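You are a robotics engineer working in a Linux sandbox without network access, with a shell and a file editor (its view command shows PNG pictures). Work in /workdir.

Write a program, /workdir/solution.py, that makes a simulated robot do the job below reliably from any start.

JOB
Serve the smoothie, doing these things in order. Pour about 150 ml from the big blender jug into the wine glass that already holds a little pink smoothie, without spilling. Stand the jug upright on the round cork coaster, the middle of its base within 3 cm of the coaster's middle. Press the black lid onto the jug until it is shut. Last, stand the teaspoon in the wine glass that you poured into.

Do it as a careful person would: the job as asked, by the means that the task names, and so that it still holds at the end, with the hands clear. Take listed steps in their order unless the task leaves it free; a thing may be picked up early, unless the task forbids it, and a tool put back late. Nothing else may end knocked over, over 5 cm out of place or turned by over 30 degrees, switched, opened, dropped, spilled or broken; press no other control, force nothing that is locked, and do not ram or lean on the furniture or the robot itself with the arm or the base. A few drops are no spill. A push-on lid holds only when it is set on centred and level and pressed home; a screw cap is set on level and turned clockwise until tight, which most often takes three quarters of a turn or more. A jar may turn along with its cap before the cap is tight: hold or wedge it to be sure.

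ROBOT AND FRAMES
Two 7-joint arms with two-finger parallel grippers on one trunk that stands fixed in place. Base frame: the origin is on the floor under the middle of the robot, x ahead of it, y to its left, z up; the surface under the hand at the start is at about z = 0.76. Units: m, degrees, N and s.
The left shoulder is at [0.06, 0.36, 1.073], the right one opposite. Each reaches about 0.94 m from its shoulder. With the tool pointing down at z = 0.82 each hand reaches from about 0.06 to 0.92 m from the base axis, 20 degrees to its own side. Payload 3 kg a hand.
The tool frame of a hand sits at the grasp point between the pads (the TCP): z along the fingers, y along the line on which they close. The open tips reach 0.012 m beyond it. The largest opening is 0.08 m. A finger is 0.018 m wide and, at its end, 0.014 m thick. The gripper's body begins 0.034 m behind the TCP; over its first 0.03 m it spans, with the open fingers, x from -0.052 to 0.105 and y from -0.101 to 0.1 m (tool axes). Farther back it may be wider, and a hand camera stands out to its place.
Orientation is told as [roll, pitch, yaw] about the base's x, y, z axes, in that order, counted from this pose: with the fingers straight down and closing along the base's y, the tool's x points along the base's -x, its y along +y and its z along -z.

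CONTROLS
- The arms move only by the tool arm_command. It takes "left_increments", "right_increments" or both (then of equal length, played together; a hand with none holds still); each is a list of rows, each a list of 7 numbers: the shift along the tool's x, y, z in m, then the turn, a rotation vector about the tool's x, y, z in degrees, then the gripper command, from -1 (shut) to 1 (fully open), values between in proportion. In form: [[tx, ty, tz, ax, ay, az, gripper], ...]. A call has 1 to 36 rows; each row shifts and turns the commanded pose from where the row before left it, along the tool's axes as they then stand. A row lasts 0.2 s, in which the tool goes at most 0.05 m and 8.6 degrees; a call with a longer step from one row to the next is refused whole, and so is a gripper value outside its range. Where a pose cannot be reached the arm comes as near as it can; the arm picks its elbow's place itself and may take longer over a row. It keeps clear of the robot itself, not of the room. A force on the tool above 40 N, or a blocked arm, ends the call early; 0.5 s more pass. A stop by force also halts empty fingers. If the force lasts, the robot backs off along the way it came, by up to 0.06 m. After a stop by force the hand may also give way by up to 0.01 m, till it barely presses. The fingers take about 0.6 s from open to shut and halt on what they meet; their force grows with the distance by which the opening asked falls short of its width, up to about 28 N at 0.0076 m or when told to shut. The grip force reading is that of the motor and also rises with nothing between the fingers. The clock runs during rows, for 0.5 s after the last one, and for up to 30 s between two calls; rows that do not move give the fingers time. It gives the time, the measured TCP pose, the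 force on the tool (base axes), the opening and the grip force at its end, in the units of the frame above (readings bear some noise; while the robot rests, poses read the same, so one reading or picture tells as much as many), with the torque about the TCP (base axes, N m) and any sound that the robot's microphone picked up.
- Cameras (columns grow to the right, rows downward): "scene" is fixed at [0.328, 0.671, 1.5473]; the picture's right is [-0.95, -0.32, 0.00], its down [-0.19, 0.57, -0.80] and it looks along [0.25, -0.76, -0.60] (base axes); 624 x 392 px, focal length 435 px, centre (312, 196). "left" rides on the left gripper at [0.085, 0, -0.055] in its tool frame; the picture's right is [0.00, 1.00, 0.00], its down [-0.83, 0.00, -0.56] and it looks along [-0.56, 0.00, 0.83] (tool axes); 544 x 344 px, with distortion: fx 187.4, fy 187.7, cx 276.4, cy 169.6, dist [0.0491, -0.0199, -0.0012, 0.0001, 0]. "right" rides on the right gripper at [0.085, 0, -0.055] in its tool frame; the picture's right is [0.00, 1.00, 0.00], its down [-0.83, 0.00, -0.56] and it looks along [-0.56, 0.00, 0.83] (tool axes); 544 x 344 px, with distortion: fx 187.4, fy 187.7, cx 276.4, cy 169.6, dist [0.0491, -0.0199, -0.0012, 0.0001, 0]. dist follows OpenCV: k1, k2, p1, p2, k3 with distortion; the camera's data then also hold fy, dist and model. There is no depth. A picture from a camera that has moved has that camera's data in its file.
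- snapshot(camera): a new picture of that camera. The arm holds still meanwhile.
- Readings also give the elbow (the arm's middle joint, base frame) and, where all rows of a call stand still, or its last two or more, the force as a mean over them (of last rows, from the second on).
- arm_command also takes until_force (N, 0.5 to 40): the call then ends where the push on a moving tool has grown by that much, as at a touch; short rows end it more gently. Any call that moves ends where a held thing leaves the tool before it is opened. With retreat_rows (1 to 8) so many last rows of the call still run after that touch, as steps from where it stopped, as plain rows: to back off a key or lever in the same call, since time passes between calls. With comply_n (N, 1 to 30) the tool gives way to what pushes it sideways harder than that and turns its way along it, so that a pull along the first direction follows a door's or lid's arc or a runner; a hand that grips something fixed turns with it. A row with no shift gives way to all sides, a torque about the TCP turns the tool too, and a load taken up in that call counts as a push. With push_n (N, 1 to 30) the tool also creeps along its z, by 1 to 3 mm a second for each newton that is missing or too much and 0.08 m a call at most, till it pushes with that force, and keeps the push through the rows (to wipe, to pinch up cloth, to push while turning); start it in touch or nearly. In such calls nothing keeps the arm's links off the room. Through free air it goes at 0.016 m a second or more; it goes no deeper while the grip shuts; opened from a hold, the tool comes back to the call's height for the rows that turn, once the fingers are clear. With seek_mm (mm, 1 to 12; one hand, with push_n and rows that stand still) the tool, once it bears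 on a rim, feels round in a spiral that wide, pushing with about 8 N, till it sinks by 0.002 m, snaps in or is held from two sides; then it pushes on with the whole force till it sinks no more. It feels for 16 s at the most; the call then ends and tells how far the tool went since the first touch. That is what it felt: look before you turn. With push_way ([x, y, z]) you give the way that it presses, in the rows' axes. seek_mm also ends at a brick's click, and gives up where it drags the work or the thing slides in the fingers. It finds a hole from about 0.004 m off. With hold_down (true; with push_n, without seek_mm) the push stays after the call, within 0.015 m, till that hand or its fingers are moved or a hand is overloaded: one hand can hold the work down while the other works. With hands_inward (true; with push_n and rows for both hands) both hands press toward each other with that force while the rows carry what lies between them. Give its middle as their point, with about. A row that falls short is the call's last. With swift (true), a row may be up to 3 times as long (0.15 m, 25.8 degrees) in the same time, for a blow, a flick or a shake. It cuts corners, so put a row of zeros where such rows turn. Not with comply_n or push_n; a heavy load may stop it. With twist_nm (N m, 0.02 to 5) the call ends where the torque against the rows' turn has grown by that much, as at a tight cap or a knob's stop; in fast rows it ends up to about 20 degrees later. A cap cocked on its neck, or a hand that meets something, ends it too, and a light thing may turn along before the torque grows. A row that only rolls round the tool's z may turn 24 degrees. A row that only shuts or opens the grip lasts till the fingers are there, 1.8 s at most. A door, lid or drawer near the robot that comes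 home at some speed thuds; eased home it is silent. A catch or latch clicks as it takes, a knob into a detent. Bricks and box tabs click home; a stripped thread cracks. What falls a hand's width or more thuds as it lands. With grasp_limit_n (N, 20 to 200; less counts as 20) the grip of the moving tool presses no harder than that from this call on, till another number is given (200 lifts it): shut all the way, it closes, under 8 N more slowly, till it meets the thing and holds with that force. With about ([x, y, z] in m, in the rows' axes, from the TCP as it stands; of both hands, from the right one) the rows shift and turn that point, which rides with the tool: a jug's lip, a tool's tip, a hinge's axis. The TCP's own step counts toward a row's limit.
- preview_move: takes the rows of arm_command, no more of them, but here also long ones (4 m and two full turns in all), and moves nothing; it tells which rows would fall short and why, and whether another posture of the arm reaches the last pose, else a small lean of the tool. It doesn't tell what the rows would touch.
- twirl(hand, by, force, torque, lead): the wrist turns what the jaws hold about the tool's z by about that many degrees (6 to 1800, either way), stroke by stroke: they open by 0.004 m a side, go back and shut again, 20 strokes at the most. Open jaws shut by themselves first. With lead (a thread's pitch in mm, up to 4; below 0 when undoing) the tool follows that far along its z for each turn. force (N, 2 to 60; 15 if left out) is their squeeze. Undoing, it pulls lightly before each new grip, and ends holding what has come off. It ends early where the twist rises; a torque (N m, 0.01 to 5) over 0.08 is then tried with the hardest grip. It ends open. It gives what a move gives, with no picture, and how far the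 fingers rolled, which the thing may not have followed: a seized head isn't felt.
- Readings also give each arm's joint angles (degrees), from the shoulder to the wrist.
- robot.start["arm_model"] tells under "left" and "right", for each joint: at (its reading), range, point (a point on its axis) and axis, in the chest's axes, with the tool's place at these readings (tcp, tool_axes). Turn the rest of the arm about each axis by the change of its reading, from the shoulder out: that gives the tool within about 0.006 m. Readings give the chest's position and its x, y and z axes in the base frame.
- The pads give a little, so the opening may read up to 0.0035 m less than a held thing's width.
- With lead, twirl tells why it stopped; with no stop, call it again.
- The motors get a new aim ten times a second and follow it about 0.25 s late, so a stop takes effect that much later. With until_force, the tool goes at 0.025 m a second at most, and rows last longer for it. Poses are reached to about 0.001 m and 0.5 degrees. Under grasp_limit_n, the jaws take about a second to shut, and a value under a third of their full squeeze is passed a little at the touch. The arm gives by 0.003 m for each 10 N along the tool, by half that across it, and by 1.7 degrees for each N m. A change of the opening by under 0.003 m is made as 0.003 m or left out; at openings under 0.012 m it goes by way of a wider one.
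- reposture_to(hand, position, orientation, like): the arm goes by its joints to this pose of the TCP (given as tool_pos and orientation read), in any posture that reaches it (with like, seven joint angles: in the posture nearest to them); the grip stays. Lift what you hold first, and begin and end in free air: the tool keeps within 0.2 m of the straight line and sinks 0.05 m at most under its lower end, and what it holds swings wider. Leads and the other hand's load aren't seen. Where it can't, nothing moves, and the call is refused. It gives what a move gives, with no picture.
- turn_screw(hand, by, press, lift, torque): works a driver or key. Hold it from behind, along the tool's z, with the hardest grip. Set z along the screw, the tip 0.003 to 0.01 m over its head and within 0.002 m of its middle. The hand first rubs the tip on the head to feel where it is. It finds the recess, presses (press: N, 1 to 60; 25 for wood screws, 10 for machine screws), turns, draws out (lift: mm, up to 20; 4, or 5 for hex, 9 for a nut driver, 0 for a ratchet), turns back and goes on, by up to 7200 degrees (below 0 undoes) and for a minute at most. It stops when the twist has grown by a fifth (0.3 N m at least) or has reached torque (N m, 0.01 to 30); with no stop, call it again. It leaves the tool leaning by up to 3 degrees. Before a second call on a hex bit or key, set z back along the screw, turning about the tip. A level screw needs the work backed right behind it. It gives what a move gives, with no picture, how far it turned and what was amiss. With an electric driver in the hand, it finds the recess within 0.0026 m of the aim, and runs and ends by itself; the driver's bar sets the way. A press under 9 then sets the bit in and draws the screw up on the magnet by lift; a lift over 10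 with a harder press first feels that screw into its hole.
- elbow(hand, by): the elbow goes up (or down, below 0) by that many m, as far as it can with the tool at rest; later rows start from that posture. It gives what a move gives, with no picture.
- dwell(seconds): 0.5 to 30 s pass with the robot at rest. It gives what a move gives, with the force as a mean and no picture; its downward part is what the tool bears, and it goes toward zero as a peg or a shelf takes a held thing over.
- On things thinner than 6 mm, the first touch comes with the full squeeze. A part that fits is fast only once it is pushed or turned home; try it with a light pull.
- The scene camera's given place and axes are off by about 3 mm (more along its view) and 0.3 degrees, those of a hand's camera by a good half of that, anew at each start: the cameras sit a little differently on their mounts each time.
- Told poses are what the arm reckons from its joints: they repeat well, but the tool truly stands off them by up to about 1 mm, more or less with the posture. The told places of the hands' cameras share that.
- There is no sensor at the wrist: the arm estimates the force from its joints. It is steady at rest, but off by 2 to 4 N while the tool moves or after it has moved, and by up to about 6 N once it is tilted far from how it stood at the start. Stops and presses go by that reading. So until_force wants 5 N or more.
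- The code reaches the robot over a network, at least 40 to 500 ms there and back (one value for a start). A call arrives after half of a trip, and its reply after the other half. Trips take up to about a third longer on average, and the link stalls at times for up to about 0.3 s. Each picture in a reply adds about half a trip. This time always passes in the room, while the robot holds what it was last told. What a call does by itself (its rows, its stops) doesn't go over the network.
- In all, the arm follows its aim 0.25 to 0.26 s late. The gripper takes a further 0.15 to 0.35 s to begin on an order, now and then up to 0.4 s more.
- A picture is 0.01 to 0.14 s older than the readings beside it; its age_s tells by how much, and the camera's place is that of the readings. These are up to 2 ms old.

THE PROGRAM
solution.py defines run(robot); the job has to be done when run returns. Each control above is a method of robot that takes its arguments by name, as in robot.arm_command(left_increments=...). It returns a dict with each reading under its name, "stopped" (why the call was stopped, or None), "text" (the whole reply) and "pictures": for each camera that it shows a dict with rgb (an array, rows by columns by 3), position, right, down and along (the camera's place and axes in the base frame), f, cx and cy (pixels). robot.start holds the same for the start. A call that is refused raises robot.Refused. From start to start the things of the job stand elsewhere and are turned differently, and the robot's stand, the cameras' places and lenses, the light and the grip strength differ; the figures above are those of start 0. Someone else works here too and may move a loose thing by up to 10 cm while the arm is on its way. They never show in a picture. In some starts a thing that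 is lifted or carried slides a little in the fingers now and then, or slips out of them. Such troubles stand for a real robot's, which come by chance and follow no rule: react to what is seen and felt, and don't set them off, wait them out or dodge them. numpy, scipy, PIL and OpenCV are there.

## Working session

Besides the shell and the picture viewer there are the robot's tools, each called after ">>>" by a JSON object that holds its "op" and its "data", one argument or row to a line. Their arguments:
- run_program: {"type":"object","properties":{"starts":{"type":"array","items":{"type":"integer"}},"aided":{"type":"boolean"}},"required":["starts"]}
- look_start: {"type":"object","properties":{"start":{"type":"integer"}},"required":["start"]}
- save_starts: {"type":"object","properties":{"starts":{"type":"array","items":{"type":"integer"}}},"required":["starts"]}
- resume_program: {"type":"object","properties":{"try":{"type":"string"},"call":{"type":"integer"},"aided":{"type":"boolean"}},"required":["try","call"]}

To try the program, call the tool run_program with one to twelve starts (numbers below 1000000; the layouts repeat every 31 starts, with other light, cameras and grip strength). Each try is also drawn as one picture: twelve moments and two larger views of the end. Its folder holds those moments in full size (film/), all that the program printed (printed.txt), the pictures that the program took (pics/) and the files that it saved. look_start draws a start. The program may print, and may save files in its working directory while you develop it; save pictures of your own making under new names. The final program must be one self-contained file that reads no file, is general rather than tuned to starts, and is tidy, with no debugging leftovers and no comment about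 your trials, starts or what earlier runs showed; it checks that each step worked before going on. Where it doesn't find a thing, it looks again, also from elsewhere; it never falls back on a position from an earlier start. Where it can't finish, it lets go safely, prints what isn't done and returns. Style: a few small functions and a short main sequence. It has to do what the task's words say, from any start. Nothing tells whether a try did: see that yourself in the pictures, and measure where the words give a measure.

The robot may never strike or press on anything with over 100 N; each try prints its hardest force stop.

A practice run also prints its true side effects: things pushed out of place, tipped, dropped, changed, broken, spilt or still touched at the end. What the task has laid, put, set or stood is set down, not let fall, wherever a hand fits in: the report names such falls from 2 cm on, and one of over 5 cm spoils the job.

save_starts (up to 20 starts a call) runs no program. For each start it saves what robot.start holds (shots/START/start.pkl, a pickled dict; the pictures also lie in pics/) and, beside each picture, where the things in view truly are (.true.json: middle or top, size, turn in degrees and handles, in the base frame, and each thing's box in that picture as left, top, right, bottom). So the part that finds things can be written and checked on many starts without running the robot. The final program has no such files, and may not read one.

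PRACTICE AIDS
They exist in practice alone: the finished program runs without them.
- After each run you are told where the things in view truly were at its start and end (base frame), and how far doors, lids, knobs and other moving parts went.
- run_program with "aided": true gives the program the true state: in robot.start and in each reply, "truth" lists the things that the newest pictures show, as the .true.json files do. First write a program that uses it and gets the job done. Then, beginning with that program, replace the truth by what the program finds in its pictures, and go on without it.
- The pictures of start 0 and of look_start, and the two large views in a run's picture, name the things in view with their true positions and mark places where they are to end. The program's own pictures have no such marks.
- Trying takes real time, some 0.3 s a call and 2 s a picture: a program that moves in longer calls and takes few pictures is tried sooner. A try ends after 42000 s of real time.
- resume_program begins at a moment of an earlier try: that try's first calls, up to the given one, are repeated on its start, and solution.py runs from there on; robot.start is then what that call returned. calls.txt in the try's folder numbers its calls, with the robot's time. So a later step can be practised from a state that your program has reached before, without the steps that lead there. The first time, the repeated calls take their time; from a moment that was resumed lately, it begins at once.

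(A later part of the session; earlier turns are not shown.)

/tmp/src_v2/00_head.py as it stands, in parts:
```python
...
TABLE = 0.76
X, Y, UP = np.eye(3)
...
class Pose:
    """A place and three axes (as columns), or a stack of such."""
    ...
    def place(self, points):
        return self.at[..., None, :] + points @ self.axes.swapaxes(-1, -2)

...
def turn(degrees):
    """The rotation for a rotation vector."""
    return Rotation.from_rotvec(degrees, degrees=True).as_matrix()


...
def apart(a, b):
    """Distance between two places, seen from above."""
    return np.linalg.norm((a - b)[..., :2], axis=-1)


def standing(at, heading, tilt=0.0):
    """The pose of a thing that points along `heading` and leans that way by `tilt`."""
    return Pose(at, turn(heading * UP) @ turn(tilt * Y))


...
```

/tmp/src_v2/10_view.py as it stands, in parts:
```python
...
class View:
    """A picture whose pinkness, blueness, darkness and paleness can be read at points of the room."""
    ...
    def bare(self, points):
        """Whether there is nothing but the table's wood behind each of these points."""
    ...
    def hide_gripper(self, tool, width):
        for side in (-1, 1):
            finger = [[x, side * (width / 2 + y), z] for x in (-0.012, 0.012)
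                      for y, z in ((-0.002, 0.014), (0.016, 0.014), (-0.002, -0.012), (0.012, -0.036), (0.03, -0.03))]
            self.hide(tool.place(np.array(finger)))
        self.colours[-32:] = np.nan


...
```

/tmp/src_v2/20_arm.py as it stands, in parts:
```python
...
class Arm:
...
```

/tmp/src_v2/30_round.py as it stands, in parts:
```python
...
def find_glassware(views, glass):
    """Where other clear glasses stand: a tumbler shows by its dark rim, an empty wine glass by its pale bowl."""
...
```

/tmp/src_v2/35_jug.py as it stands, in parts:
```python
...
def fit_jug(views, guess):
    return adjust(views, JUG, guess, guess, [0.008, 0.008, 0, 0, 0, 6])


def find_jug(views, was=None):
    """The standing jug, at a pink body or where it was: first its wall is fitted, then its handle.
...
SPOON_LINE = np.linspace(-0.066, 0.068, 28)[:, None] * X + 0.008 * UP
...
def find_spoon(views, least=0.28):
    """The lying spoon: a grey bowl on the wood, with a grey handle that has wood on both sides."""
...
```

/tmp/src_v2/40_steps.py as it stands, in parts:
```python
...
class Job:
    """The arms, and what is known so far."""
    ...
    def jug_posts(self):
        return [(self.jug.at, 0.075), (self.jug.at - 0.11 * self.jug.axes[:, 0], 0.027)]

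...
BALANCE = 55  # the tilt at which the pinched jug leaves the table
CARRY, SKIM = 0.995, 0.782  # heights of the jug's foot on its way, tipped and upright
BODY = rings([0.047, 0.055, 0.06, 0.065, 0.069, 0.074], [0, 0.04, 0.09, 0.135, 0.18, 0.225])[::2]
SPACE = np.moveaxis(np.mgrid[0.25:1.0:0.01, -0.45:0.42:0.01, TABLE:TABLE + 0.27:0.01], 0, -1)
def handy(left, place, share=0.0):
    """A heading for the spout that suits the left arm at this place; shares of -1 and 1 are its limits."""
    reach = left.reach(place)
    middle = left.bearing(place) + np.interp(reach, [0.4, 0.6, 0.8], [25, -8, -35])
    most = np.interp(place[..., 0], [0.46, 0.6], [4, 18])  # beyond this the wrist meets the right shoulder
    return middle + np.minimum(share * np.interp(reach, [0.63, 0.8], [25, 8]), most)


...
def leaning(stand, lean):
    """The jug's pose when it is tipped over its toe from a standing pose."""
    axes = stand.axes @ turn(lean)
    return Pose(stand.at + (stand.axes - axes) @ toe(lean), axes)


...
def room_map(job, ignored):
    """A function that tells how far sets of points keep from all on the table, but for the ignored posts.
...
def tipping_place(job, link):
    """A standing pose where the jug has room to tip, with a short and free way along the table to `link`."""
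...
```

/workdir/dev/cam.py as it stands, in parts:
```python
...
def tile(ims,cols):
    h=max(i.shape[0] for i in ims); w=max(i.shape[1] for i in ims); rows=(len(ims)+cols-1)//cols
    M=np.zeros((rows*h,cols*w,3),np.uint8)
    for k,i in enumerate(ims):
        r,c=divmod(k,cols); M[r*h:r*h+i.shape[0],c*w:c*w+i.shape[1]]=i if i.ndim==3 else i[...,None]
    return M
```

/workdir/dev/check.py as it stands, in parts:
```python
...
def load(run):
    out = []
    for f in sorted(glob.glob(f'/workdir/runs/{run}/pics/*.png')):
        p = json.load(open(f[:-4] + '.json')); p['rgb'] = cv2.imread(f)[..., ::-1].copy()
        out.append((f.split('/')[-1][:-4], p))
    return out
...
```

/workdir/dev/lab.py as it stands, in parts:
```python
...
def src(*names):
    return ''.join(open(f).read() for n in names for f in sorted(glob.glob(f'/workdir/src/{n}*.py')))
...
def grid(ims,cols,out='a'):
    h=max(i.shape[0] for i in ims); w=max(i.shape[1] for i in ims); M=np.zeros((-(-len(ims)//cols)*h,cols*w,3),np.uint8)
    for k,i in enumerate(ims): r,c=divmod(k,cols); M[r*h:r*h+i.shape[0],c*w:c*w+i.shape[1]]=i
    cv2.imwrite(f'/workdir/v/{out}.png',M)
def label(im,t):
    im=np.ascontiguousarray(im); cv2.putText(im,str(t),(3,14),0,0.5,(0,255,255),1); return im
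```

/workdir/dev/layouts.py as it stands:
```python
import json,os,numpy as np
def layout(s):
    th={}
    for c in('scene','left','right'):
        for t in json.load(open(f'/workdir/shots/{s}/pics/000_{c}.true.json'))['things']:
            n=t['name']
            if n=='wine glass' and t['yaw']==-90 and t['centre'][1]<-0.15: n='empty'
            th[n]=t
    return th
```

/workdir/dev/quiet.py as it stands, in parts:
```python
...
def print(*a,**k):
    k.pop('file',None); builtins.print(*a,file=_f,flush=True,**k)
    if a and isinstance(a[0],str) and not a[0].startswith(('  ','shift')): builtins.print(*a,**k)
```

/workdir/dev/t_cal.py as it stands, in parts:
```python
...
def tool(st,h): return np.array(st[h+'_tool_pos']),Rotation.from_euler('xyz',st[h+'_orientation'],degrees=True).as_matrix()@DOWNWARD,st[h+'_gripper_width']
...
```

View /workdir/runs/067_start352/film.png

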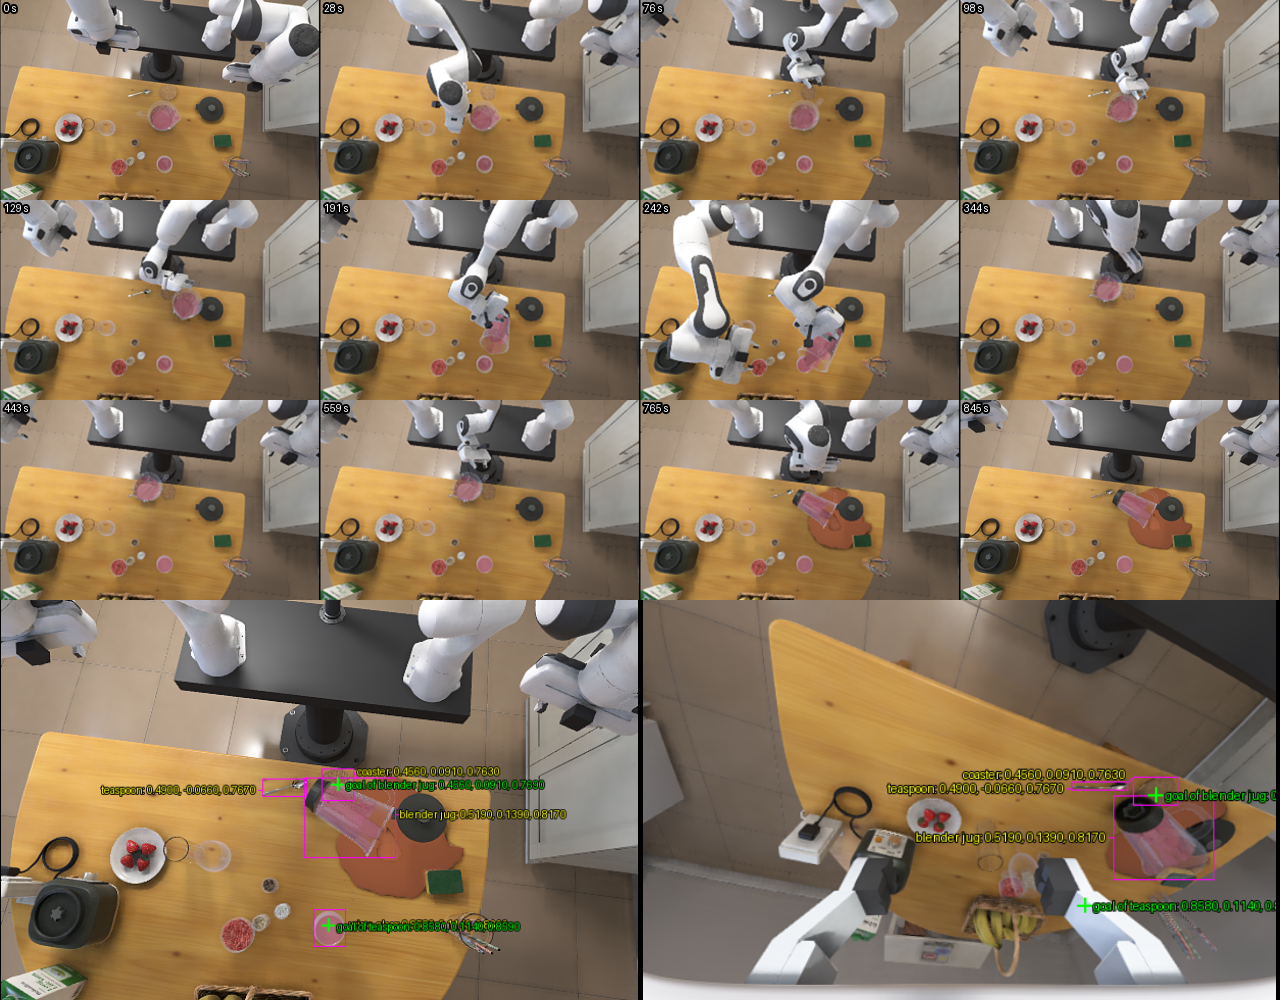

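```bash
cd /workdir && sed -n '128,215p' runs/067_start352/calls.txt | cut -c1-190; ls runs/067_start352/film
```

```text
128 289.0 s arm_command
129 290.0 s arm_command
130 293.3 s arm_command
131 294.9 s arm_command
132 295.9 s arm_command
133 298.1 s arm_command
134 301.8 s reposture_to
135 307.9 s reposture_to
136 313.4 s arm_command
137 313.8 s snapshot
138 316.7 s arm_command
139 320.6 s reposture_to
140 320.9 s snapshot
141 325.9 s reposture_to
142 331.5 s arm_command
143 331.8 s snapshot
144 334.7 s arm_command
145 338.3 s reposture_to
146 338.6 s snapshot
147 343.6 s reposture_to
148 349.2 s arm_command
149 350.8 s arm_command
150 356.5 s reposture_to
151 357.5 s arm_command
152 360.9 s reposture_to
153 368.9 s arm_command
154 373.7 s arm_command
155 374.7 s arm_command
156 375.1 s snapshot
157 375.6 s snapshot
158 378.4 s arm_command
159 381.8 s reposture_to
160 387.4 s reposture_to
161 393.0 s arm_command
162 393.3 s snapshot
163 396.5 s arm_command
164 400.0 s reposture_to
165 400.3 s snapshot
166 405.2 s reposture_to
167 410.9 s arm_command
168 412.5 s arm_command
169 418.1 s reposture_to
170 419.1 s arm_command
171 422.5 s reposture_to
172 430.6 s arm_command
173 435.4 s arm_command
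174 436.4 s arm_command
175 436.7 s snapshot
176 437.1 s snapshot
177 439.9 s arm_command
178 443.3 s reposture_to
179 449.0 s reposture_to
180 454.6 s arm_command
181 454.9 s snapshot
182 457.9 s arm_command
183 461.4 s reposture_to
184 461.8 s snapshot
185 466.6 s reposture_to
186 472.5 s arm_command
187 474.1 s arm_command
188 479.8 s reposture_to
189 480.8 s arm_command
190 484.2 s reposture_to
191 492.2 s arm_command
192 497.0 s arm_command
193 498.1 s arm_command
194 498.4 s snapshot
195 498.9 s snapshot
196 501.7 s arm_command
197 505.1 s reposture_to
198 510.8 s reposture_to
199 516.4 s arm_command
200 516.7 s snapshot
201 519.8 s arm_command
202 523.4 s reposture_to
203 523.7 s snapshot
204 528.7 s reposture_to
205 534.5 s arm_command
206 536.0 s arm_command
207 541.6 s reposture_to
208 542.6 s arm_command
209 546.1 s reposture_to
210 554.1 s arm_command
211 558.9 s arm_command
212 559.9 s arm_command
213 560.3 s snapshot
214 560.7 s snapshot
215 562.3 s arm_command
00_0s.png
01_28s.png
02_76s.png
03_98s.png
04_129s.png
05_191s.png
06_242s.png
07_344s.png
08_443s.png
09_559s.png
10_765s.png
11_845s.png
```

```bash
cd /workdir && sed -n '100,134p' runs/067_start352/calls.txt | tr '\n' ';'; echo; ls runs/067_start352/pics | sed -n '60,130p' | tr '\n' ' '; echo; cat src/10_view.py; ls dev | tr '\n' ' '; cat dev/log.py dev/quiet.py
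```

```text
100 227.4 s snapshot;101 227.9 s snapshot;102 235.0 s arm_command;103 235.3 s snapshot;104 235.8 s snapshot;105 241.5 s arm_command;106 241.8 s snapshot;107 242.3 s snapshot;108 247.2 s arm_command;109 247.5 s snapshot;110 247.9 s snapshot;111 253.0 s arm_command;112 253.3 s snapshot;113 253.8 s snapshot;114 257.7 s arm_command;115 260.1 s arm_command;116 262.6 s reposture_to;117 263.0 s snapshot;118 263.5 s snapshot;119 267.5 s arm_command;120 272.3 s arm_command;121 272.6 s snapshot;122 273.1 s snapshot;123 277.5 s arm_command;124 277.8 s snapshot;125 278.3 s snapshot;126 282.2 s arm_command;127 283.8 s arm_command;128 289.0 s arm_command;129 290.0 s arm_command;130 293.3 s arm_command;131 294.9 s arm_command;132 295.9 s arm_command;133 298.1 s arm_command;134 301.8 s reposture_to;
109_right.png 115_right.json 115_right.png 116_left.json 116_left.png 117_right.json 117_right.png 120_left.json 120_left.png 121_right.json 121_right.png 123_left.json 123_left.png 124_right.json 124_right.png 127_left.json 127_left.png 128_right.json 128_right.png 130_left.json 130_left.png 131_right.json 131_right.png 134_left.json 134_left.png 135_right.json 135_right.png 137_left.json 137_left.png 138_right.json 138_right.png 140_left.json 140_left.png 141_right.json 141_right.png 146_left.json 146_left.png 147_right.json 147_right.png 151_left.json 151_left.png 152_right.json 152_right.png 154_left.json 154_left.png 155_right.json 155_right.png 169_right.json 169_right.png 172_right.json 172_right.png 176_right.json 176_right.png 179_right.json 179_right.png 191_left.json 191_left.png 192_right.json 192_right.png 198_right.json 198_right.png 201_right.json 201_right.png 212_left.json 212_left.png 213_right.json 213_right.png 219_right.json 219_right.png 222_right.json 222_right.png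 
# ---------------------------------------------------------------- pictures

PINK, BLUE, DARK, PALE = range(4)
ROUND = toward(np.arange(0.0, 360.0, 10.0))
COMPASS = ROUND[:, :2].astype(np.float32)
TABLE_GRID = np.mgrid[0.3:1.05:0.01, -0.55:0.5:0.01, TABLE:TABLE:1j].reshape(3, -1).T


class View:
    """A picture whose pinkness, blueness, darkness and paleness can be read at points of the room."""

    def __init__(self, picture, shift=0.0):
        self.picture = picture
        self.eye = np.array(picture["position"]) + shift
        self.axes = np.array([picture[k] for k in ("right", "down", "along")]).T
        r, g, b = cv2.split(cv2.GaussianBlur(picture["rgb"].astype(np.float32), (0, 0), 0.7))
        total = r + g + b + 30
        pink, blue = (r + b - 2 * g) / total, (b - (r + g) / 2) / total
        self.colours = cv2.merge([pink, blue, -np.log(total) / 5, np.log(b + 20)])

    def pixels(self, points):
        c = self.picture
        x, y, z = np.moveaxis(((points - self.eye) @ self.axes).astype(np.float32), -1, 0)
        z = np.maximum(z, np.hypot(x, y) / 2)
        x, y = x / z, y / z
        k1, k2, p1, p2, k3 = (float(k) for k in c.get("dist", [0] * 5))
        r2 = x * x + y * y
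        radial = 1 + r2 * (k1 + r2 * (k2 + r2 * k3))
        u = x * radial + 2 * p1 * x * y + p2 * (r2 + 2 * x * x)
        v = y * radial + 2 * p2 * x * y + p1 * (r2 + 2 * y * y)
        return np.stack([c["f"] * u + c["cx"], c.get("fy", c["f"]) * v + c["cy"]], -1).astype(np.float32) - 0.5

    def sample(self, pixels):
        """The colours at these pixels; NaN where nothing can be seen."""
        grid = pixels.reshape(len(pixels), -1, 2)
        seen = cv2.remap(self.colours, grid, None, cv2.INTER_LINEAR, borderValue=(np.nan,) * 4)
        return seen.reshape(*pixels.shape[:-1], 4)

    def read(self, points):
        return self.sample(self.pixels(points))

    def across_outline(self, body, share):
        """The colours inside and outside the outline of a convex body, by this share of its size."""
        pixels = self.pixels(body)
        corners = np.take_along_axis(pixels, (COMPASS @ pixels.swapaxes(1, 2)).argmax(-1)[..., None], 1)
        middle = corners.mean(1, keepdims=True)
        spokes = (corners + np.roll(corners, 1, 1)) / 2 - middle
        return self.sample(middle + spokes * (1 - share)), self.sample(middle + spokes * (1 + share))

    def bare(self, points):
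        """Whether there is nothing but the table's wood behind each of these points."""
        table = self.read(TABLE_GRID[None])[0]
        wood = np.median(table[table[:, BLUE] <= np.nanpercentile(table[:, BLUE], 25)], 0)
        bare = (likeness(self.colours, wood[PINK], wood[BLUE], 0.05) > 0.37).astype(np.uint8)
        bare = cv2.erode(cv2.dilate(bare, np.ones((3, 3))), np.ones((5, 5)))
        grid = self.pixels(points).reshape(len(points), -1, 2)
        return cv2.remap(bare, grid, None, cv2.INTER_NEAREST).reshape(points.shape[:-1]) > 0

    def hide(self, corners):
        outline = cv2.convexHull(self.pixels(corners).round().astype(np.int32))
        cv2.fillConvexPoly(self.colours, outline, (np.nan,) * 4)

    def hide_gripper(self, tool, width):
        for side in (-1, 1):
            finger = [[x, side * (width / 2 + y), z] for x in (-0.012, 0.012)
                      for y, z in ((-0.002, 0.014), (0.016, 0.014), (-0.002, -0.012), (0.012, -0.036), (0.03, -0.03))]
            self.hide(tool.place(np.array(finger)))
        self.colours[-32:] = np.nan


def likeness(colours, pink, blue, slack):
    return np.exp(-((colours[..., PINK] - pink) ** 2 + (colours[..., BLUE] - blue) ** 2) / slack ** 2)


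def vote(values, scale):
    """Mean of soft votes from -1 to 1 along the last axis; unseen points abstain."""
    return np.nan_to_num(np.tanh(values / scale)).mean(-1)


def search(score, start, spread, rounds=8, count=250):
    """The best parameters near `start` and their score: each round of draws is shaped like the best of the last."""
    draws = np.random.default_rng(0)
    best = np.array(start, float)
    steps = spread * draws.uniform(-1, 1, (count, len(best)))
    for _ in range(rounds):
        top = steps[np.argsort(score(best + steps))[-count // 8:]]
        best += top.mean(0)
        steps = draws.normal(size=(count, len(top))) @ (top - top.mean(0) / 2) / np.sqrt(len(top))
    return best, score(best[None])[0]


def camera_shift(picture, tool, width):
    """How far a hand's camera sits off its told place (tool axes), from the edges of the pads."""
    view = View(picture)
    steps = np.linspace(-0.007, 0.007, 8)
    edge = np.array([[0.0083, 0.0095, s + 0.0027] for s in steps] + [[s - 0.0007, 0.008, -0.0063] for s in steps])

    def score(shifts):
        def dark(outward):
            one = edge + (width / 2 + outward) * Y
            return view.read(tool.place(np.r_[one, one * [1, -1, 1]] - shifts[:, None]))[..., DARK]
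        return vote(dark(-0.0008) - dark(0.0008), 0.2)
    return search(score, np.zeros(3), [0.006] * 3, count=800)[0]


aid.py aid_all.py aid_jug.py base.py cam.py check.py dry.py e1.py e10.py e11.py e12.py e13.py e2.py e3.py e4.py e5.py e6.py e7.py e8.py e9.py ed.py ex.py g0.py g1.py g10.py g2.py g3.py g4.py g5.py g6.py g7.py g8.py g9.py g9_0.pkl g9_1.pkl gc.pkl gdata.pkl gdata.py gk.pkl gr.npy j1.py j2.py j3.py j4.py j5.py j6.py j7.py jugdata.py kin.py l1.py lab.py layouts.py log.py m1.py mont.py moved.py offsets.json p1.py p10.py p11.py p12.py p13.py p14.py p15.py p16.py p17.py p18.py p19.py p2.py p20.py p21.py p3.py p4.py p5.py p6.py p7.py p8.py p9.py peek.py plan0.py plan1.py plot.py pour1.py quiet.py s1.py s2.py s3.py s4.py show.sh src_old t_all.py t_cal.py t_cal2.py t_col.py t_follow.py t_jug.py t_level.py t_plan.py t_round.py t_wood.py tab.py tab2.py v1.py v2.py v3.py v4.py v5.py v6.py v7.py v8.py v9.py x1.py x10.py x11.py x12.py x13.py x14.py x2.py x20.py x21.py x22.py x23.py x24.py x25.py x26.py x27.py x28.py x3.py x4.py x5.py x6.py x7.py x8.py x9.py 
# ---- practice only: logging
import pickle, sys, traceback
np.set_printoptions(precision=4, suppress=True, linewidth=200)
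LOG=[]; ARMS={}; NCALL=[0]
def _stack(): return '>'.join(f.name for f in traceback.extract_stack() if f.name not in('<module>','_stack','call','look','run','_run','<lambda>','<listcomp>') and 'solution' in f.filename)
class Spy:
    def __init__(s,r): s.r=r; s.start=r.start; s.Refused=r.Refused; s.last=r.start
    def __getattr__(s,n):
        def call(**kw):
            NCALL[0]+=1
            try: r=getattr(s.r,n)(**kw)
            except s.r.Refused as e: print('REFUSED',NCALL[0],n,e,str(kw)[:0]); raise
            s.last={**s.last,**r}
            if n=='snapshot':
                p=r['pictures'][kw['camera']]; p['truth']=r.get('truth'); p['n']=NCALL[0]
                LOG.append(dict(n=NCALL[0],cam=kw['camera'],where=_stack(),r={k:v for k,v in s.last.items() if k not in('pictures','text','arm_model')},pic={k:v for k,v in p.items() if k!='rgb'},shift=ARMS[kw['camera']].shift if kw['camera'] in ARMS else None,hold=None if 'left' not in ARMS or ARMS['left'].hold is None else (ARMS['left'].hold.at,ARMS['left'].hold.axes)))
            elif n!='preview_move':
                h=kw.get('hand') or ('right' if 'right_increments' in kw else 'left')
                print('  %3d %5.1f'%(NCALL[0],r['time']),_stack(),h[0],len(kw.get(h+'_increments',[])),'p',r[h+'_tool_pos'],'q',[round(x) for x in r[h+'_joint angles']],'F',r[h+'_contact_force'],'w',r[h+'_gripper_width'],r[h+'_gripper_force'],r.get('stopped') and 'STOP '+r['stopped'][:70] or '',r.get('heard') and 'HEARD %s'%r['heard'] or '')
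            return r
        return call
_init=Arm.__init__
def _i(s,robot,side): _init(s,robot,side); ARMS[side]=s; print('shift',side,s.shift)
Arm.__init__=_i
_run=run
def run(robot):
    try: _run(Spy(robot))
    except Exception as e: print('FAILED',repr(e)); traceback.print_exc(file=sys.stdout)
    finally: pickle.dump(LOG,open('log.pkl','wb'))
FIT=[0]
def believed(pose,fit,least):
    FIT[0]=fit; name=sys._getframe(1).f_code.co_name; p=pose[0] if isinstance(pose,tuple) else pose
    print('      %s fit %.2f'%(name,fit),'' if fit>least else 'NO',p.at.round(3),'%.0f'%p.heading)
    return pose if fit>least else None

import builtins
_f=open('full.txt','w')
def print(*a,**k):
    k.pop('file',None); builtins.print(*a,file=_f,flush=True,**k)
    if a and isinstance(a[0],str) and not a[0].startswith(('  ','shift')): builtins.print(*a,**k)
```

```bash
cd /workdir && python3 - <<'EOF'
from PIL import Image, ImageDraw
import json
d='runs/067_start352/pics/'
names=['146_left','147_right','151_left','152_right','154_left','155_right','169_right','172_right','176_right','179_right','191_left','192_right']
W=Image.new('RGB',(544*3,344*4))
for i,n in enumerate(names):
    im=Image.open(d+n+'.png').convert('RGB'); j=json.load(open(d+n+'.json')); ImageDraw.Draw(im).text((4,4),n+' '+str([round(x,3) for x in j['position']]),fill=(255,255,0)); W.paste(im,(544*(i%3),344*(i//3)))
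W.save('v/a.png')
EOF
```

```text
(no output)
```

View /workdir/v/a.png

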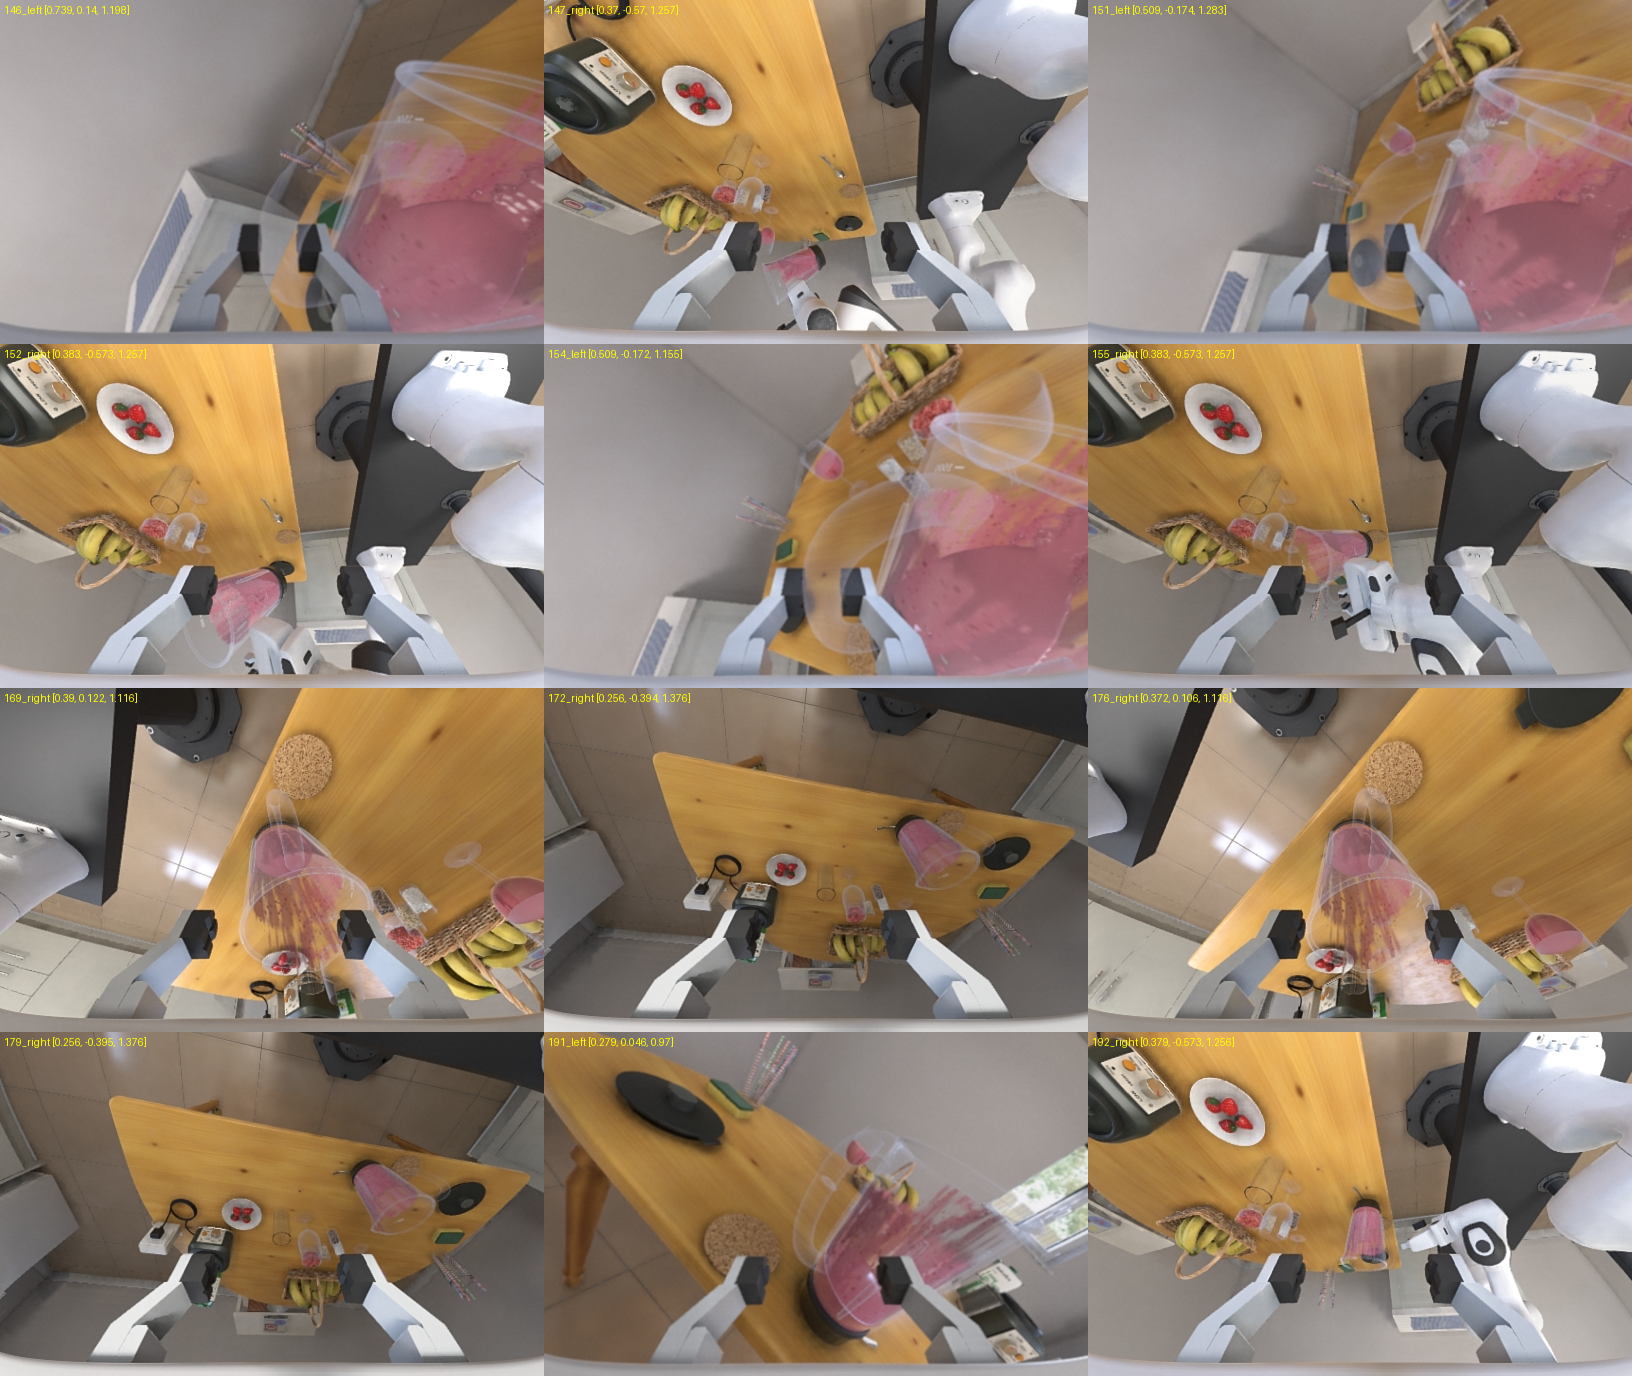

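```bash
cd /workdir && for r in 343 352 355 356; do ls -l --time-style=full-iso runs/067_start$r/{solution.py,film.png,calls.txt} | awk '{print $7,$9}' | cut -c1-8,19-; done; cat dev/lab.py | head -50; ls runs/067_start352/pics/*.png | head -62 | xargs -n1 basename | tr '\n' ' '; cat runs/067_start352/pics/147_right.json | head -c 900
```

```text
00:00:00 runs/067_start343/calls.txt
00:00:00 runs/067_start343/film.png
20:44:56 runs/067_start343/solution.py
00:00:00 runs/067_start352/calls.txt
00:00:00 runs/067_start352/film.png
20:44:56 runs/067_start352/solution.py
00:00:00 runs/067_start355/calls.txt
00:00:00 runs/067_start355/film.png
20:44:56 runs/067_start355/solution.py
00:00:00 runs/067_start356/calls.txt
00:00:00 runs/067_start356/film.png
20:44:56 runs/067_start356/solution.py
import sys,pickle,json,glob,os; sys.path.insert(0,'/workdir/dev')
import numpy as np, cv2
np.set_printoptions(precision=4, suppress=True, linewidth=200)
from cam import tile
from layouts import layout
def src(*names):
    return ''.join(open(f).read() for n in names for f in sorted(glob.glob(f'/workdir/src/{n}*.py')))
def start(s): return pickle.load(open(f'/workdir/shots/{s}/start.pkl','rb'))
def canvas(v,k=2): return cv2.resize(v.picture['rgb'][...,::-1],None,fx=k,fy=k,interpolation=cv2.INTER_CUBIC)
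def dots(im,v,P,col=(0,255,0),k=2,r=1):
    for u in v.pixels(np.asarray(P,float).reshape(-1,3)):
        if np.all(np.abs(u)<3000): cv2.circle(im,tuple(int(round(a)) for a in (u+0.5)*k-0.5),r,col,-1)
    return im
def start_view(G,st,h):
    from scipy.spatial.transform import Rotation
    P=G['Pose'](st[h+'_tool_pos'],Rotation.from_euler('xyz',st[h+'_orientation'],degrees=True).as_matrix()@np.diag([-1.,1,-1])); w=st[h+'_gripper_width']
    v=G['View'](st['pictures'][h],P.axes@G['camera_shift'](st['pictures'][h],P,w)); v.hide_gripper(P,w); return v
def load_run(name):
    d=f'/workdir/runs/{name}'; L=pickle.load(open(d+'/log.pkl','rb'))
    F=sorted(f for f in glob.glob(d+'/pics/*.png') if not os.path.basename(f).startswith('000'))
    F=F[len(F)-len(L):]
    for e,f in zip(L,F):
        assert e['cam'] in f,(f,e['cam']); e['file']=f; e['run']=name
    return L
def pose_of(G,r,h):
    from scipy.spatial.transform import Rotation
    return G['Pose'](r[h+'_tool_pos'],Rotation.from_euler('xyz',r[h+'_orientation'],degrees=True).as_matrix()@np.diag([-1.,1,-1]))
def view_of(G,e,hide=True):
    p=dict(e['pic']); p['rgb']=cv2.imread(e['file'])[...,::-1]; h=e['cam']
    if h=='scene': return G['View'](p)
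    P=pose_of(G,e['r'],h); v=G['View'](p,P.axes@e['shift']); v.tool=P
    if hide: v.hide_gripper(P,e['r'][h+'_gripper_width'])
    return v
def grid(ims,cols,out='a'):
    h=max(i.shape[0] for i in ims); w=max(i.shape[1] for i in ims); M=np.zeros((-(-len(ims)//cols)*h,cols*w,3),np.uint8)
    for k,i in enumerate(ims): r,c=divmod(k,cols); M[r*h:r*h+i.shape[0],c*w:c*w+i.shape[1]]=i
    cv2.imwrite(f'/workdir/v/{out}.png',M)
def label(im,t):
    im=np.ascontiguousarray(im); cv2.putText(im,str(t),(3,14),0,0.5,(0,255,255),1); return im
000_left.png 000_right.png 000_scene.png 001_right.png 003_right.png 006_left.png 008_left.png 011_left.png 017_right.png 030_right.png 032_right.png 044_left.png 045_right.png 053_left.png 054_right.png 056_left.png 058_right.png 061_left.png 062_right.png 067_left.png 068_right.png 071_left.png 072_right.png 073_left.png 074_right.png 088_right.png 098_left.png 099_right.png 108_left.png 109_right.png 115_right.png 116_left.png 117_right.png 120_left.png 121_right.png 123_left.png 124_right.png 127_left.png 128_right.png 130_left.png 131_right.png 134_left.png 135_right.png 137_left.png 138_right.png 140_left.png 141_right.png 146_left.png 147_right.png 151_left.png 152_right.png 154_left.png 155_right.png 169_right.png 172_right.png 176_right.png 179_right.png 191_left.png 192_right.png 198_right.png 201_right.png 212_left.png {"position": [0.3697, -0.5698, 1.2567], "right": [-0.9455, 0.3256, -0.0001], "down": [0.2249, 0.6531, 0.7232], "along": [0.2356, 0.6838, -0.6907], "f": 187.4, "cx": 276.4, "cy": 169.6, "fy": 187.7, "dist": [0.0491, -0.0199, -0.0012, 0.0001, 0], "model": "radial", "age_s": 0.132}
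```

```bash
cd /workdir && cat > dev/replay.py <<'EOF'
"""Views of a try without a log, from the pictures' own camera data."""
from lab import *
G={}; exec(src('00','10','20','30','35','40').replace('print(','(lambda *a:0)('),G); globals().update({k:v for k,v in G.items() if not k.startswith('__')})
CAM=np.array([[0,1,0],[-0.829,0,-0.559],[-0.559,0,0.829]]).T
def view(run,name,width=0.08):
    f=f'/workdir/runs/{run}/pics/{name}'; p=json.load(open(f+'.json')); p['rgb']=cv2.imread(f+'.png')[...,::-1]
    v=View(p); A=v.axes@CAM.T; v.tool=Pose(v.eye-A@[0.085,0,-0.055],A); v.hide_gripper(v.tool,width); v.name=name; return v
def names(run): return sorted(os.path.basename(f)[:-4] for f in glob.glob(f'/workdir/runs/{run}/pics/*.png') if 'scene' not in f and not os.path.basename(f).startswith('000'))
EOF
cat > /tmp/t.py <<'EOF'
import sys; sys.path.insert(0,'/workdir/dev')
from replay import *
run='067_start352'
sp=standing(np.array([0.488,-0.084,TABLE]),111+180)
pts=sp.place(SPOON_LINE[[2,4,6,14,25]])*[1,1,0]+TABLE*UP
for n in names(run):
    if int(n[:3])>156: break
    v=view(run,n)
    if v.tool.at[2]>1.04 and ('right' in n or int(n[:3])<20):
        s=find_spoon([v])
        print(n,v.tool.at.round(2),v.bare(pts[None])[0].astype(int),None if s is None else (s.at.round(3),round(s.heading)))
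EOF
python3 /tmp/t.py
```

```text
001_right [ 0.47 -0.13  1.28] [0 0 0 0 0] (array([ 0.487, -0.081,  0.76 ]), -71)
003_right [ 0.4  -0.48  1.22] [0 0 0 0 0] (array([ 0.487, -0.078,  0.76 ]), -74)
006_left [0.48 0.14 1.3 ] [0 0 0 0 0] (array([ 0.49 , -0.084,  0.76 ]), -69)
008_left [0.67 0.1  1.21] [0 0 0 0 0] None
011_left [0.46 0.09 1.2 ] [0 0 0 0 0] (array([ 0.489, -0.083,  0.76 ]), -69)
017_right [ 0.64 -0.02  1.06] [0 0 0 0 0] (array([ 0.485, -0.083,  0.76 ]), -67)
030_right [0.56 0.14 1.06] [0 0 0 0 0] (array([ 0.487, -0.083,  0.76 ]), -67)
032_right [0.56 0.14 1.06] [0 0 0 0 0] (array([ 0.487, -0.083,  0.76 ]), -67)
045_right [ 0.4  -0.48  1.22] [0 0 0 1 0] (array([ 0.487, -0.08 ,  0.76 ]), -74)
054_right [ 0.42 -0.33  1.19] [0 0 0 0 0] (array([ 0.487, -0.081,  0.76 ]), -73)
058_right [ 0.42 -0.33  1.19] [0 0 0 0 0] (array([ 0.487, -0.081,  0.76 ]), -73)
062_right [ 0.42 -0.33  1.19] [0 0 0 0 0] (array([ 0.487, -0.081,  0.76 ]), -73)
068_right [ 0.42 -0.33  1.19] [0 0 0 0 0] (array([ 0.487, -0.081,  0.76 ]), -73)
072_right [ 0.42 -0.33  1.19] [0 0 0 0 0] (array([ 0.487, -0.08 ,  0.76 ]), -73)
074_right [ 0.42 -0.33  1.19] [0 0 0 0 0] (array([ 0.487, -0.081,  0.76 ]), -73)
088_right [0.46 0.2  1.06] [0 0 0 0 0] (array([ 0.488, -0.085,  0.76 ]), -69)
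099_right [ 0.4  -0.48  1.22] [0 0 0 0 0] (array([ 0.488, -0.08 ,  0.76 ]), -73)
109_right [ 0.4  -0.48  1.22] [0 0 0 1 0] (array([ 0.487, -0.077,  0.76 ]), -74)
115_right [ 0.84 -0.1   1.09] [0 0 0 0 0] None
117_right [ 0.84 -0.1   1.09] [0 0 0 0 0] None
121_right [ 0.84 -0.1   1.09] [0 0 0 0 0] None
124_right [ 0.84 -0.1   1.09] [0 0 0 0 0] None
128_right [ 0.84 -0.1   1.09] [0 0 0 0 0] None
131_right [ 0.84 -0.1   1.09] [0 0 0 0 0] None
135_right [ 0.84 -0.1   1.09] [0 0 0 0 0] None
138_right [ 0.84 -0.1   1.09] [0 0 0 0 0] None
141_right [ 0.84 -0.1   1.09] [0 0 0 0 0] None
147_right [ 0.4  -0.48  1.22] [0 0 0 0 0] (array([ 0.487, -0.078,  0.76 ]), -73)
152_right [ 0.4  -0.48  1.22] [0 0 0 0 0] (array([ 0.487, -0.079,  0.76 ]), -73)
155_right [ 0.4  -0.48  1.22] [0 0 0 1 0] (array([ 0.485, -0.077,  0.76 ]), -77)
```

```bash
cd /workdir && cat > /tmp/t.py <<'EOF'
import sys; sys.path.insert(0,'/workdir/dev')
from replay import *
run='067_start352'
class A:
    def __init__(s,side): s.side=side; s.overviews=[]; s.sign=1 if side=='right' else -1
    bearing=Arm.bearing; reach=Arm.reach
job=Job.__new__(Job); job.arms=job.left,job.right=A('left'),A('right')
for n in names(run):
    if int(n[:3])>147: break
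    v=view(run,n)
    if v.tool.at[2]>1.04 and ('right' in n or int(n[:3])<20): getattr(job,n[4:]).overviews.append(v)
job.jug=find_jug([view(run,'088_right')]); print(job.jug.at,job.jug.heading)
job.glass=standing([0.858,0.114,TABLE],0); job.coaster=standing([0.456,0.09,TABLE+0.006],0); job.leeway=1
job.glassware=find_glassware(job.right.overviews[:2],job.glass)
st=tipping_place(job,job.coaster.at); print('stand',st.at,st.heading)
j=fit_jug([view(run,'176_right')],st); print(j[0].at,j[0].heading,j[1])
room=room_map(job,job.jug_posts())
for x in np.arange(0.38,0.62,0.01): print('%.2f'%x,''.join('%x'%min(15,int(100*room(np.array([[[x,y,TABLE]]]))[0]+0.01)) for y in np.arange(-0.2,0.3,0.01)))
EOF
python3 /tmp/t.py
```

```text
[0.5624 0.1825 0.76  ] -7.973320284391676
stand [ 0.5  -0.12  0.76] -62.39518414093757
[ 0.4843 -0.1186  0.76  ] -64.25309533939456 0.19533928582195279
0.38 00000000000000000000000000000000000000000000000000
0.39 00000000000100000000000000000000000000000000000000
0.40 00000000111111111000000000000000000000000000000100
0.41 11111111122222221111111111000000011111111111111111
0.42 22222222223333322222222210000000001222222222222222
0.43 33333333334443333333332110000000001123333333333333
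0.44 44444444445432222222332100000000000123444444444443
0.45 55555555444432111112332100000000000123455555554433
0.46 66555444333322100012332100000000000123456666544332
0.47 65544333222221100012332100000000000123456766543321
0.48 55433222211111000012332110000000001123456765443211
0.49 54322211110011111112332210000000001223456654433211
0.50 54321110001112222222343211000000011234556654332111
0.51 54321000111222333333443221110001112234567654321111
0.52 54321111122233444444554322211111222345567654321100
0.53 54322222223344555555555433222222233455677654321100
0.54 55433333334455566666665544333333344556777654321110
0.55 65544444445556677777776555444444455567787654332111
0.56 76555555555667788888877665555555556677887655433211
0.57 77666666666778889999988776666666667788998765543211
0.58 8877777777788899aaaaa98887777777778889a98776543321
0.59 98888888888899aabbbbaa998888888888899aaa9876554332
0.60 999999999999aabbccccbbaa99999999999aabba9987655433
0.61 88888889aaaabbccddddccbbaaaaaaaaaaabbccba987765544
```

```bash
cd /workdir && cat >> /tmp/t.py <<'EOF'
link=job.coaster.at
places = np.r_[[job.jug.at], np.mgrid[0.44:0.68:0.02, -0.16:0.2:0.02, TABLE:TABLE:1j].reshape(3, -1).T]
places, shares = np.repeat(places, 9, 0), np.tile(np.linspace(-1, 1, 9) * job.leeway, len(places))
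stands = Pose(places, turn(handy(job.left, places, shares)[:, None] * UP))
tipping = np.vstack([leaning(standing(np.zeros(3), 0), tilt * Y).place(BODY) for tilt in (0, 20, 40, BALANCE)])
stops = [places + part * (link - places) + (SKIM - TABLE) * UP for part in (0.25, 0.5, 0.75)]
sweep, way = room(stands.place(tipping)), np.min([room(BODY + stop[:, None]) for stop in stops], 0)
effort = 0.004 * shares ** 2 + 0.04 * apart(places, link)
sc=np.minimum(sweep, 0.035) + np.minimum(way, 0.015) - effort
print('BEST')
for i in list(np.argsort(-sc)[:6])+list(range(0,9,2)): print(places[i],shares[i],sweep[i].round(3),way[i].round(3),sc[i].round(4))
print('SWEEP')
sw=sweep[9:].reshape(-1,9).max(1).reshape(-1,len(np.arange(-0.16,0.2,0.02)) ); wy=way[9:].reshape(-1,9).max(1).reshape(sw.shape)
for x,r,w in zip(np.arange(0.44,0.7,0.02),sw,wy): print('%.2f'%x,' '.join('%2d'%(1000*a) for a in r),'|',' '.join('%2d'%(1000*a) for a in w))
print(job.glassware)
for nm in('172_right','169_right'):
    v=view(run,nm); j=find_jug([v],standing([0.48,-0.02,TABLE],-50)); print(j and (j.at,j.heading))
EOF
python3 /tmp/t.py | sed -n '/BEST/,$p'
```

```text
BEST
[ 0.5  -0.12  0.76] 0.0 0.015 0.022 0.0212
[ 0.48 -0.02  0.76] 0.25 0.011 0.017 0.0211
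[ 0.48 -0.02  0.76] 0.5 0.011 0.017 0.0203
[ 0.46 -0.04  0.76] 0.0 0.013 0.012 0.0202
[ 0.48 -0.02  0.76] 0.0 0.009 0.017 0.02
[ 0.48 -0.04  0.76] 0.0 0.01 0.017 0.0198
[0.5624 0.1825 0.76  ] -1.0 0.0 0.014 0.0042
[0.5624 0.1825 0.76  ] -0.5 0.0 0.014 0.0072
[0.5624 0.1825 0.76  ] 0.0 0.004 0.014 0.0117
[0.5624 0.1825 0.76  ] 0.5 0.0 0.014 0.0072
[0.5624 0.1825 0.76  ] 1.0 0.001 0.014 0.0057
SWEEP
0.44  0  0  0  0  0  0  0  0  0  0  0  0  0  0  0  0  0  0 |  2  2  0  0  0  0  0  0  0  0  0  0  0  0  0  0  0  0
0.46  7  2  4  3  0  4 13  6  0  0  0  0  0  0  0  0  0  0 | 12 12 12 12 12 12 12 12 11  8  7  7  7  6  4  3  3  3
0.48  5  6  8  4  0  7 10 10  0  0  0  0  0  0  0  0  0  0 | 17 17 17 17 17 17 17 17 15 13 12 12 12 11  9  8  8  8
0.50  7  7 14  4  0  2  6  1  0  0  0  0  0  0  0  0  0  2 | 22 22 22 22 22 22 22 21 15 14 11 11 12 15 13 13 13 13
0.52  6  7  9  7  4  0  0  0  4  0  0  0  0  0  0  0  0  0 | 23 23 23 23 24 18 16 13  4  1  0  0  1  1  9 14 18 18
0.54  5  3  6  0  7 13 13  2  4  1  0  0  0  0  0  0  0  0 | 23 23 23 20 18 14  7  0  0  1  0  1  0  0  0  2 12 22
0.56  7  3  6 13 16 16  9  0  0  0  2  0  4  2  1  0  0  4 | 22 22 21 14  9  9  1  0  0  0  0  0  0  0  0  0  4 14
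0.58 16 10  1  0  0  0  0  0  0  0  5  0  0  4  1  0  0  4 | 18 18 18 10  0  0  0  0  0  0  0  0  0  0  0  0  0  7
0.60  0  0  0  0  0  0  0  0  0  0  0  2  0  0  1  0  0  0 | 13 13 10  7  1  0  0  0  0  0  0  0  0  0  0  0  0  0
0.62  0  0  0  0  0  0  0  0  0  0  3  0  0  0  0  0  0  0 |  8  8  5  0  0  0  0  0  0  0  0  0  0  1  0  0  0  0
0.64  0  0  0  0  0  0  0  0  0  0  0  0  0  0  0  0  1  0 |  3  3  3  2  1  0  0  0  0  0  0  0  3  0  0  0  0  0
0.66  0  0  0  0  0  0  0  0  0  0  0  0  0  0  0  0  0  0 |  0  0  0  0  0  0  0  0  0  0  0  0  0  0  0  0  0  0
0.68  0  0  0  0  0  0  0  0  0  0  0  0  0  0  0  0  0  0 |  0  0  0  0  0  0  0  0  0  0  0  0  0  0  0  0  0  0
[array([ 0.718, -0.296,  0.76 ]), array([ 0.726, -0.196,  0.76 ])]
(array([ 0.5004, -0.0257,  0.76  ]), np.float64(-45.684316314540865))
None
```

```bash
cd /workdir && grep -H "^PLACE" runs/0[45]*/printed.txt | sed 's/runs\///; s/\/printed.txt:PLACE//' | tail -60 | awk '{$1=$1};1' | cut -c1-90 | paste - - | column -t -s$'\t' | head -40; cat >> /tmp/t.py <<'EOF'
ims=[]
for ign in (job.jug_posts(), job.jug_posts()+[(np.array([0.636,0.076,TABLE]),0.075),(np.array([0.636,-0.034,TABLE]),0.027)]):
  room=room_map(job,ign)
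  for k in (0,3,8,13,18,23):
    r=room(SPACE[:,:,k][...,None,:]); im=cv2.resize(np.clip(r*255/0.06,0,255).astype(np.uint8),None,fx=3,fy=3,interpolation=0); ims.append(label(cv2.cvtColor(im,8),k))
grid(ims,6)
EOF
python3 /tmp/t.py >/dev/null
```

```text
bash: column: command not found
```

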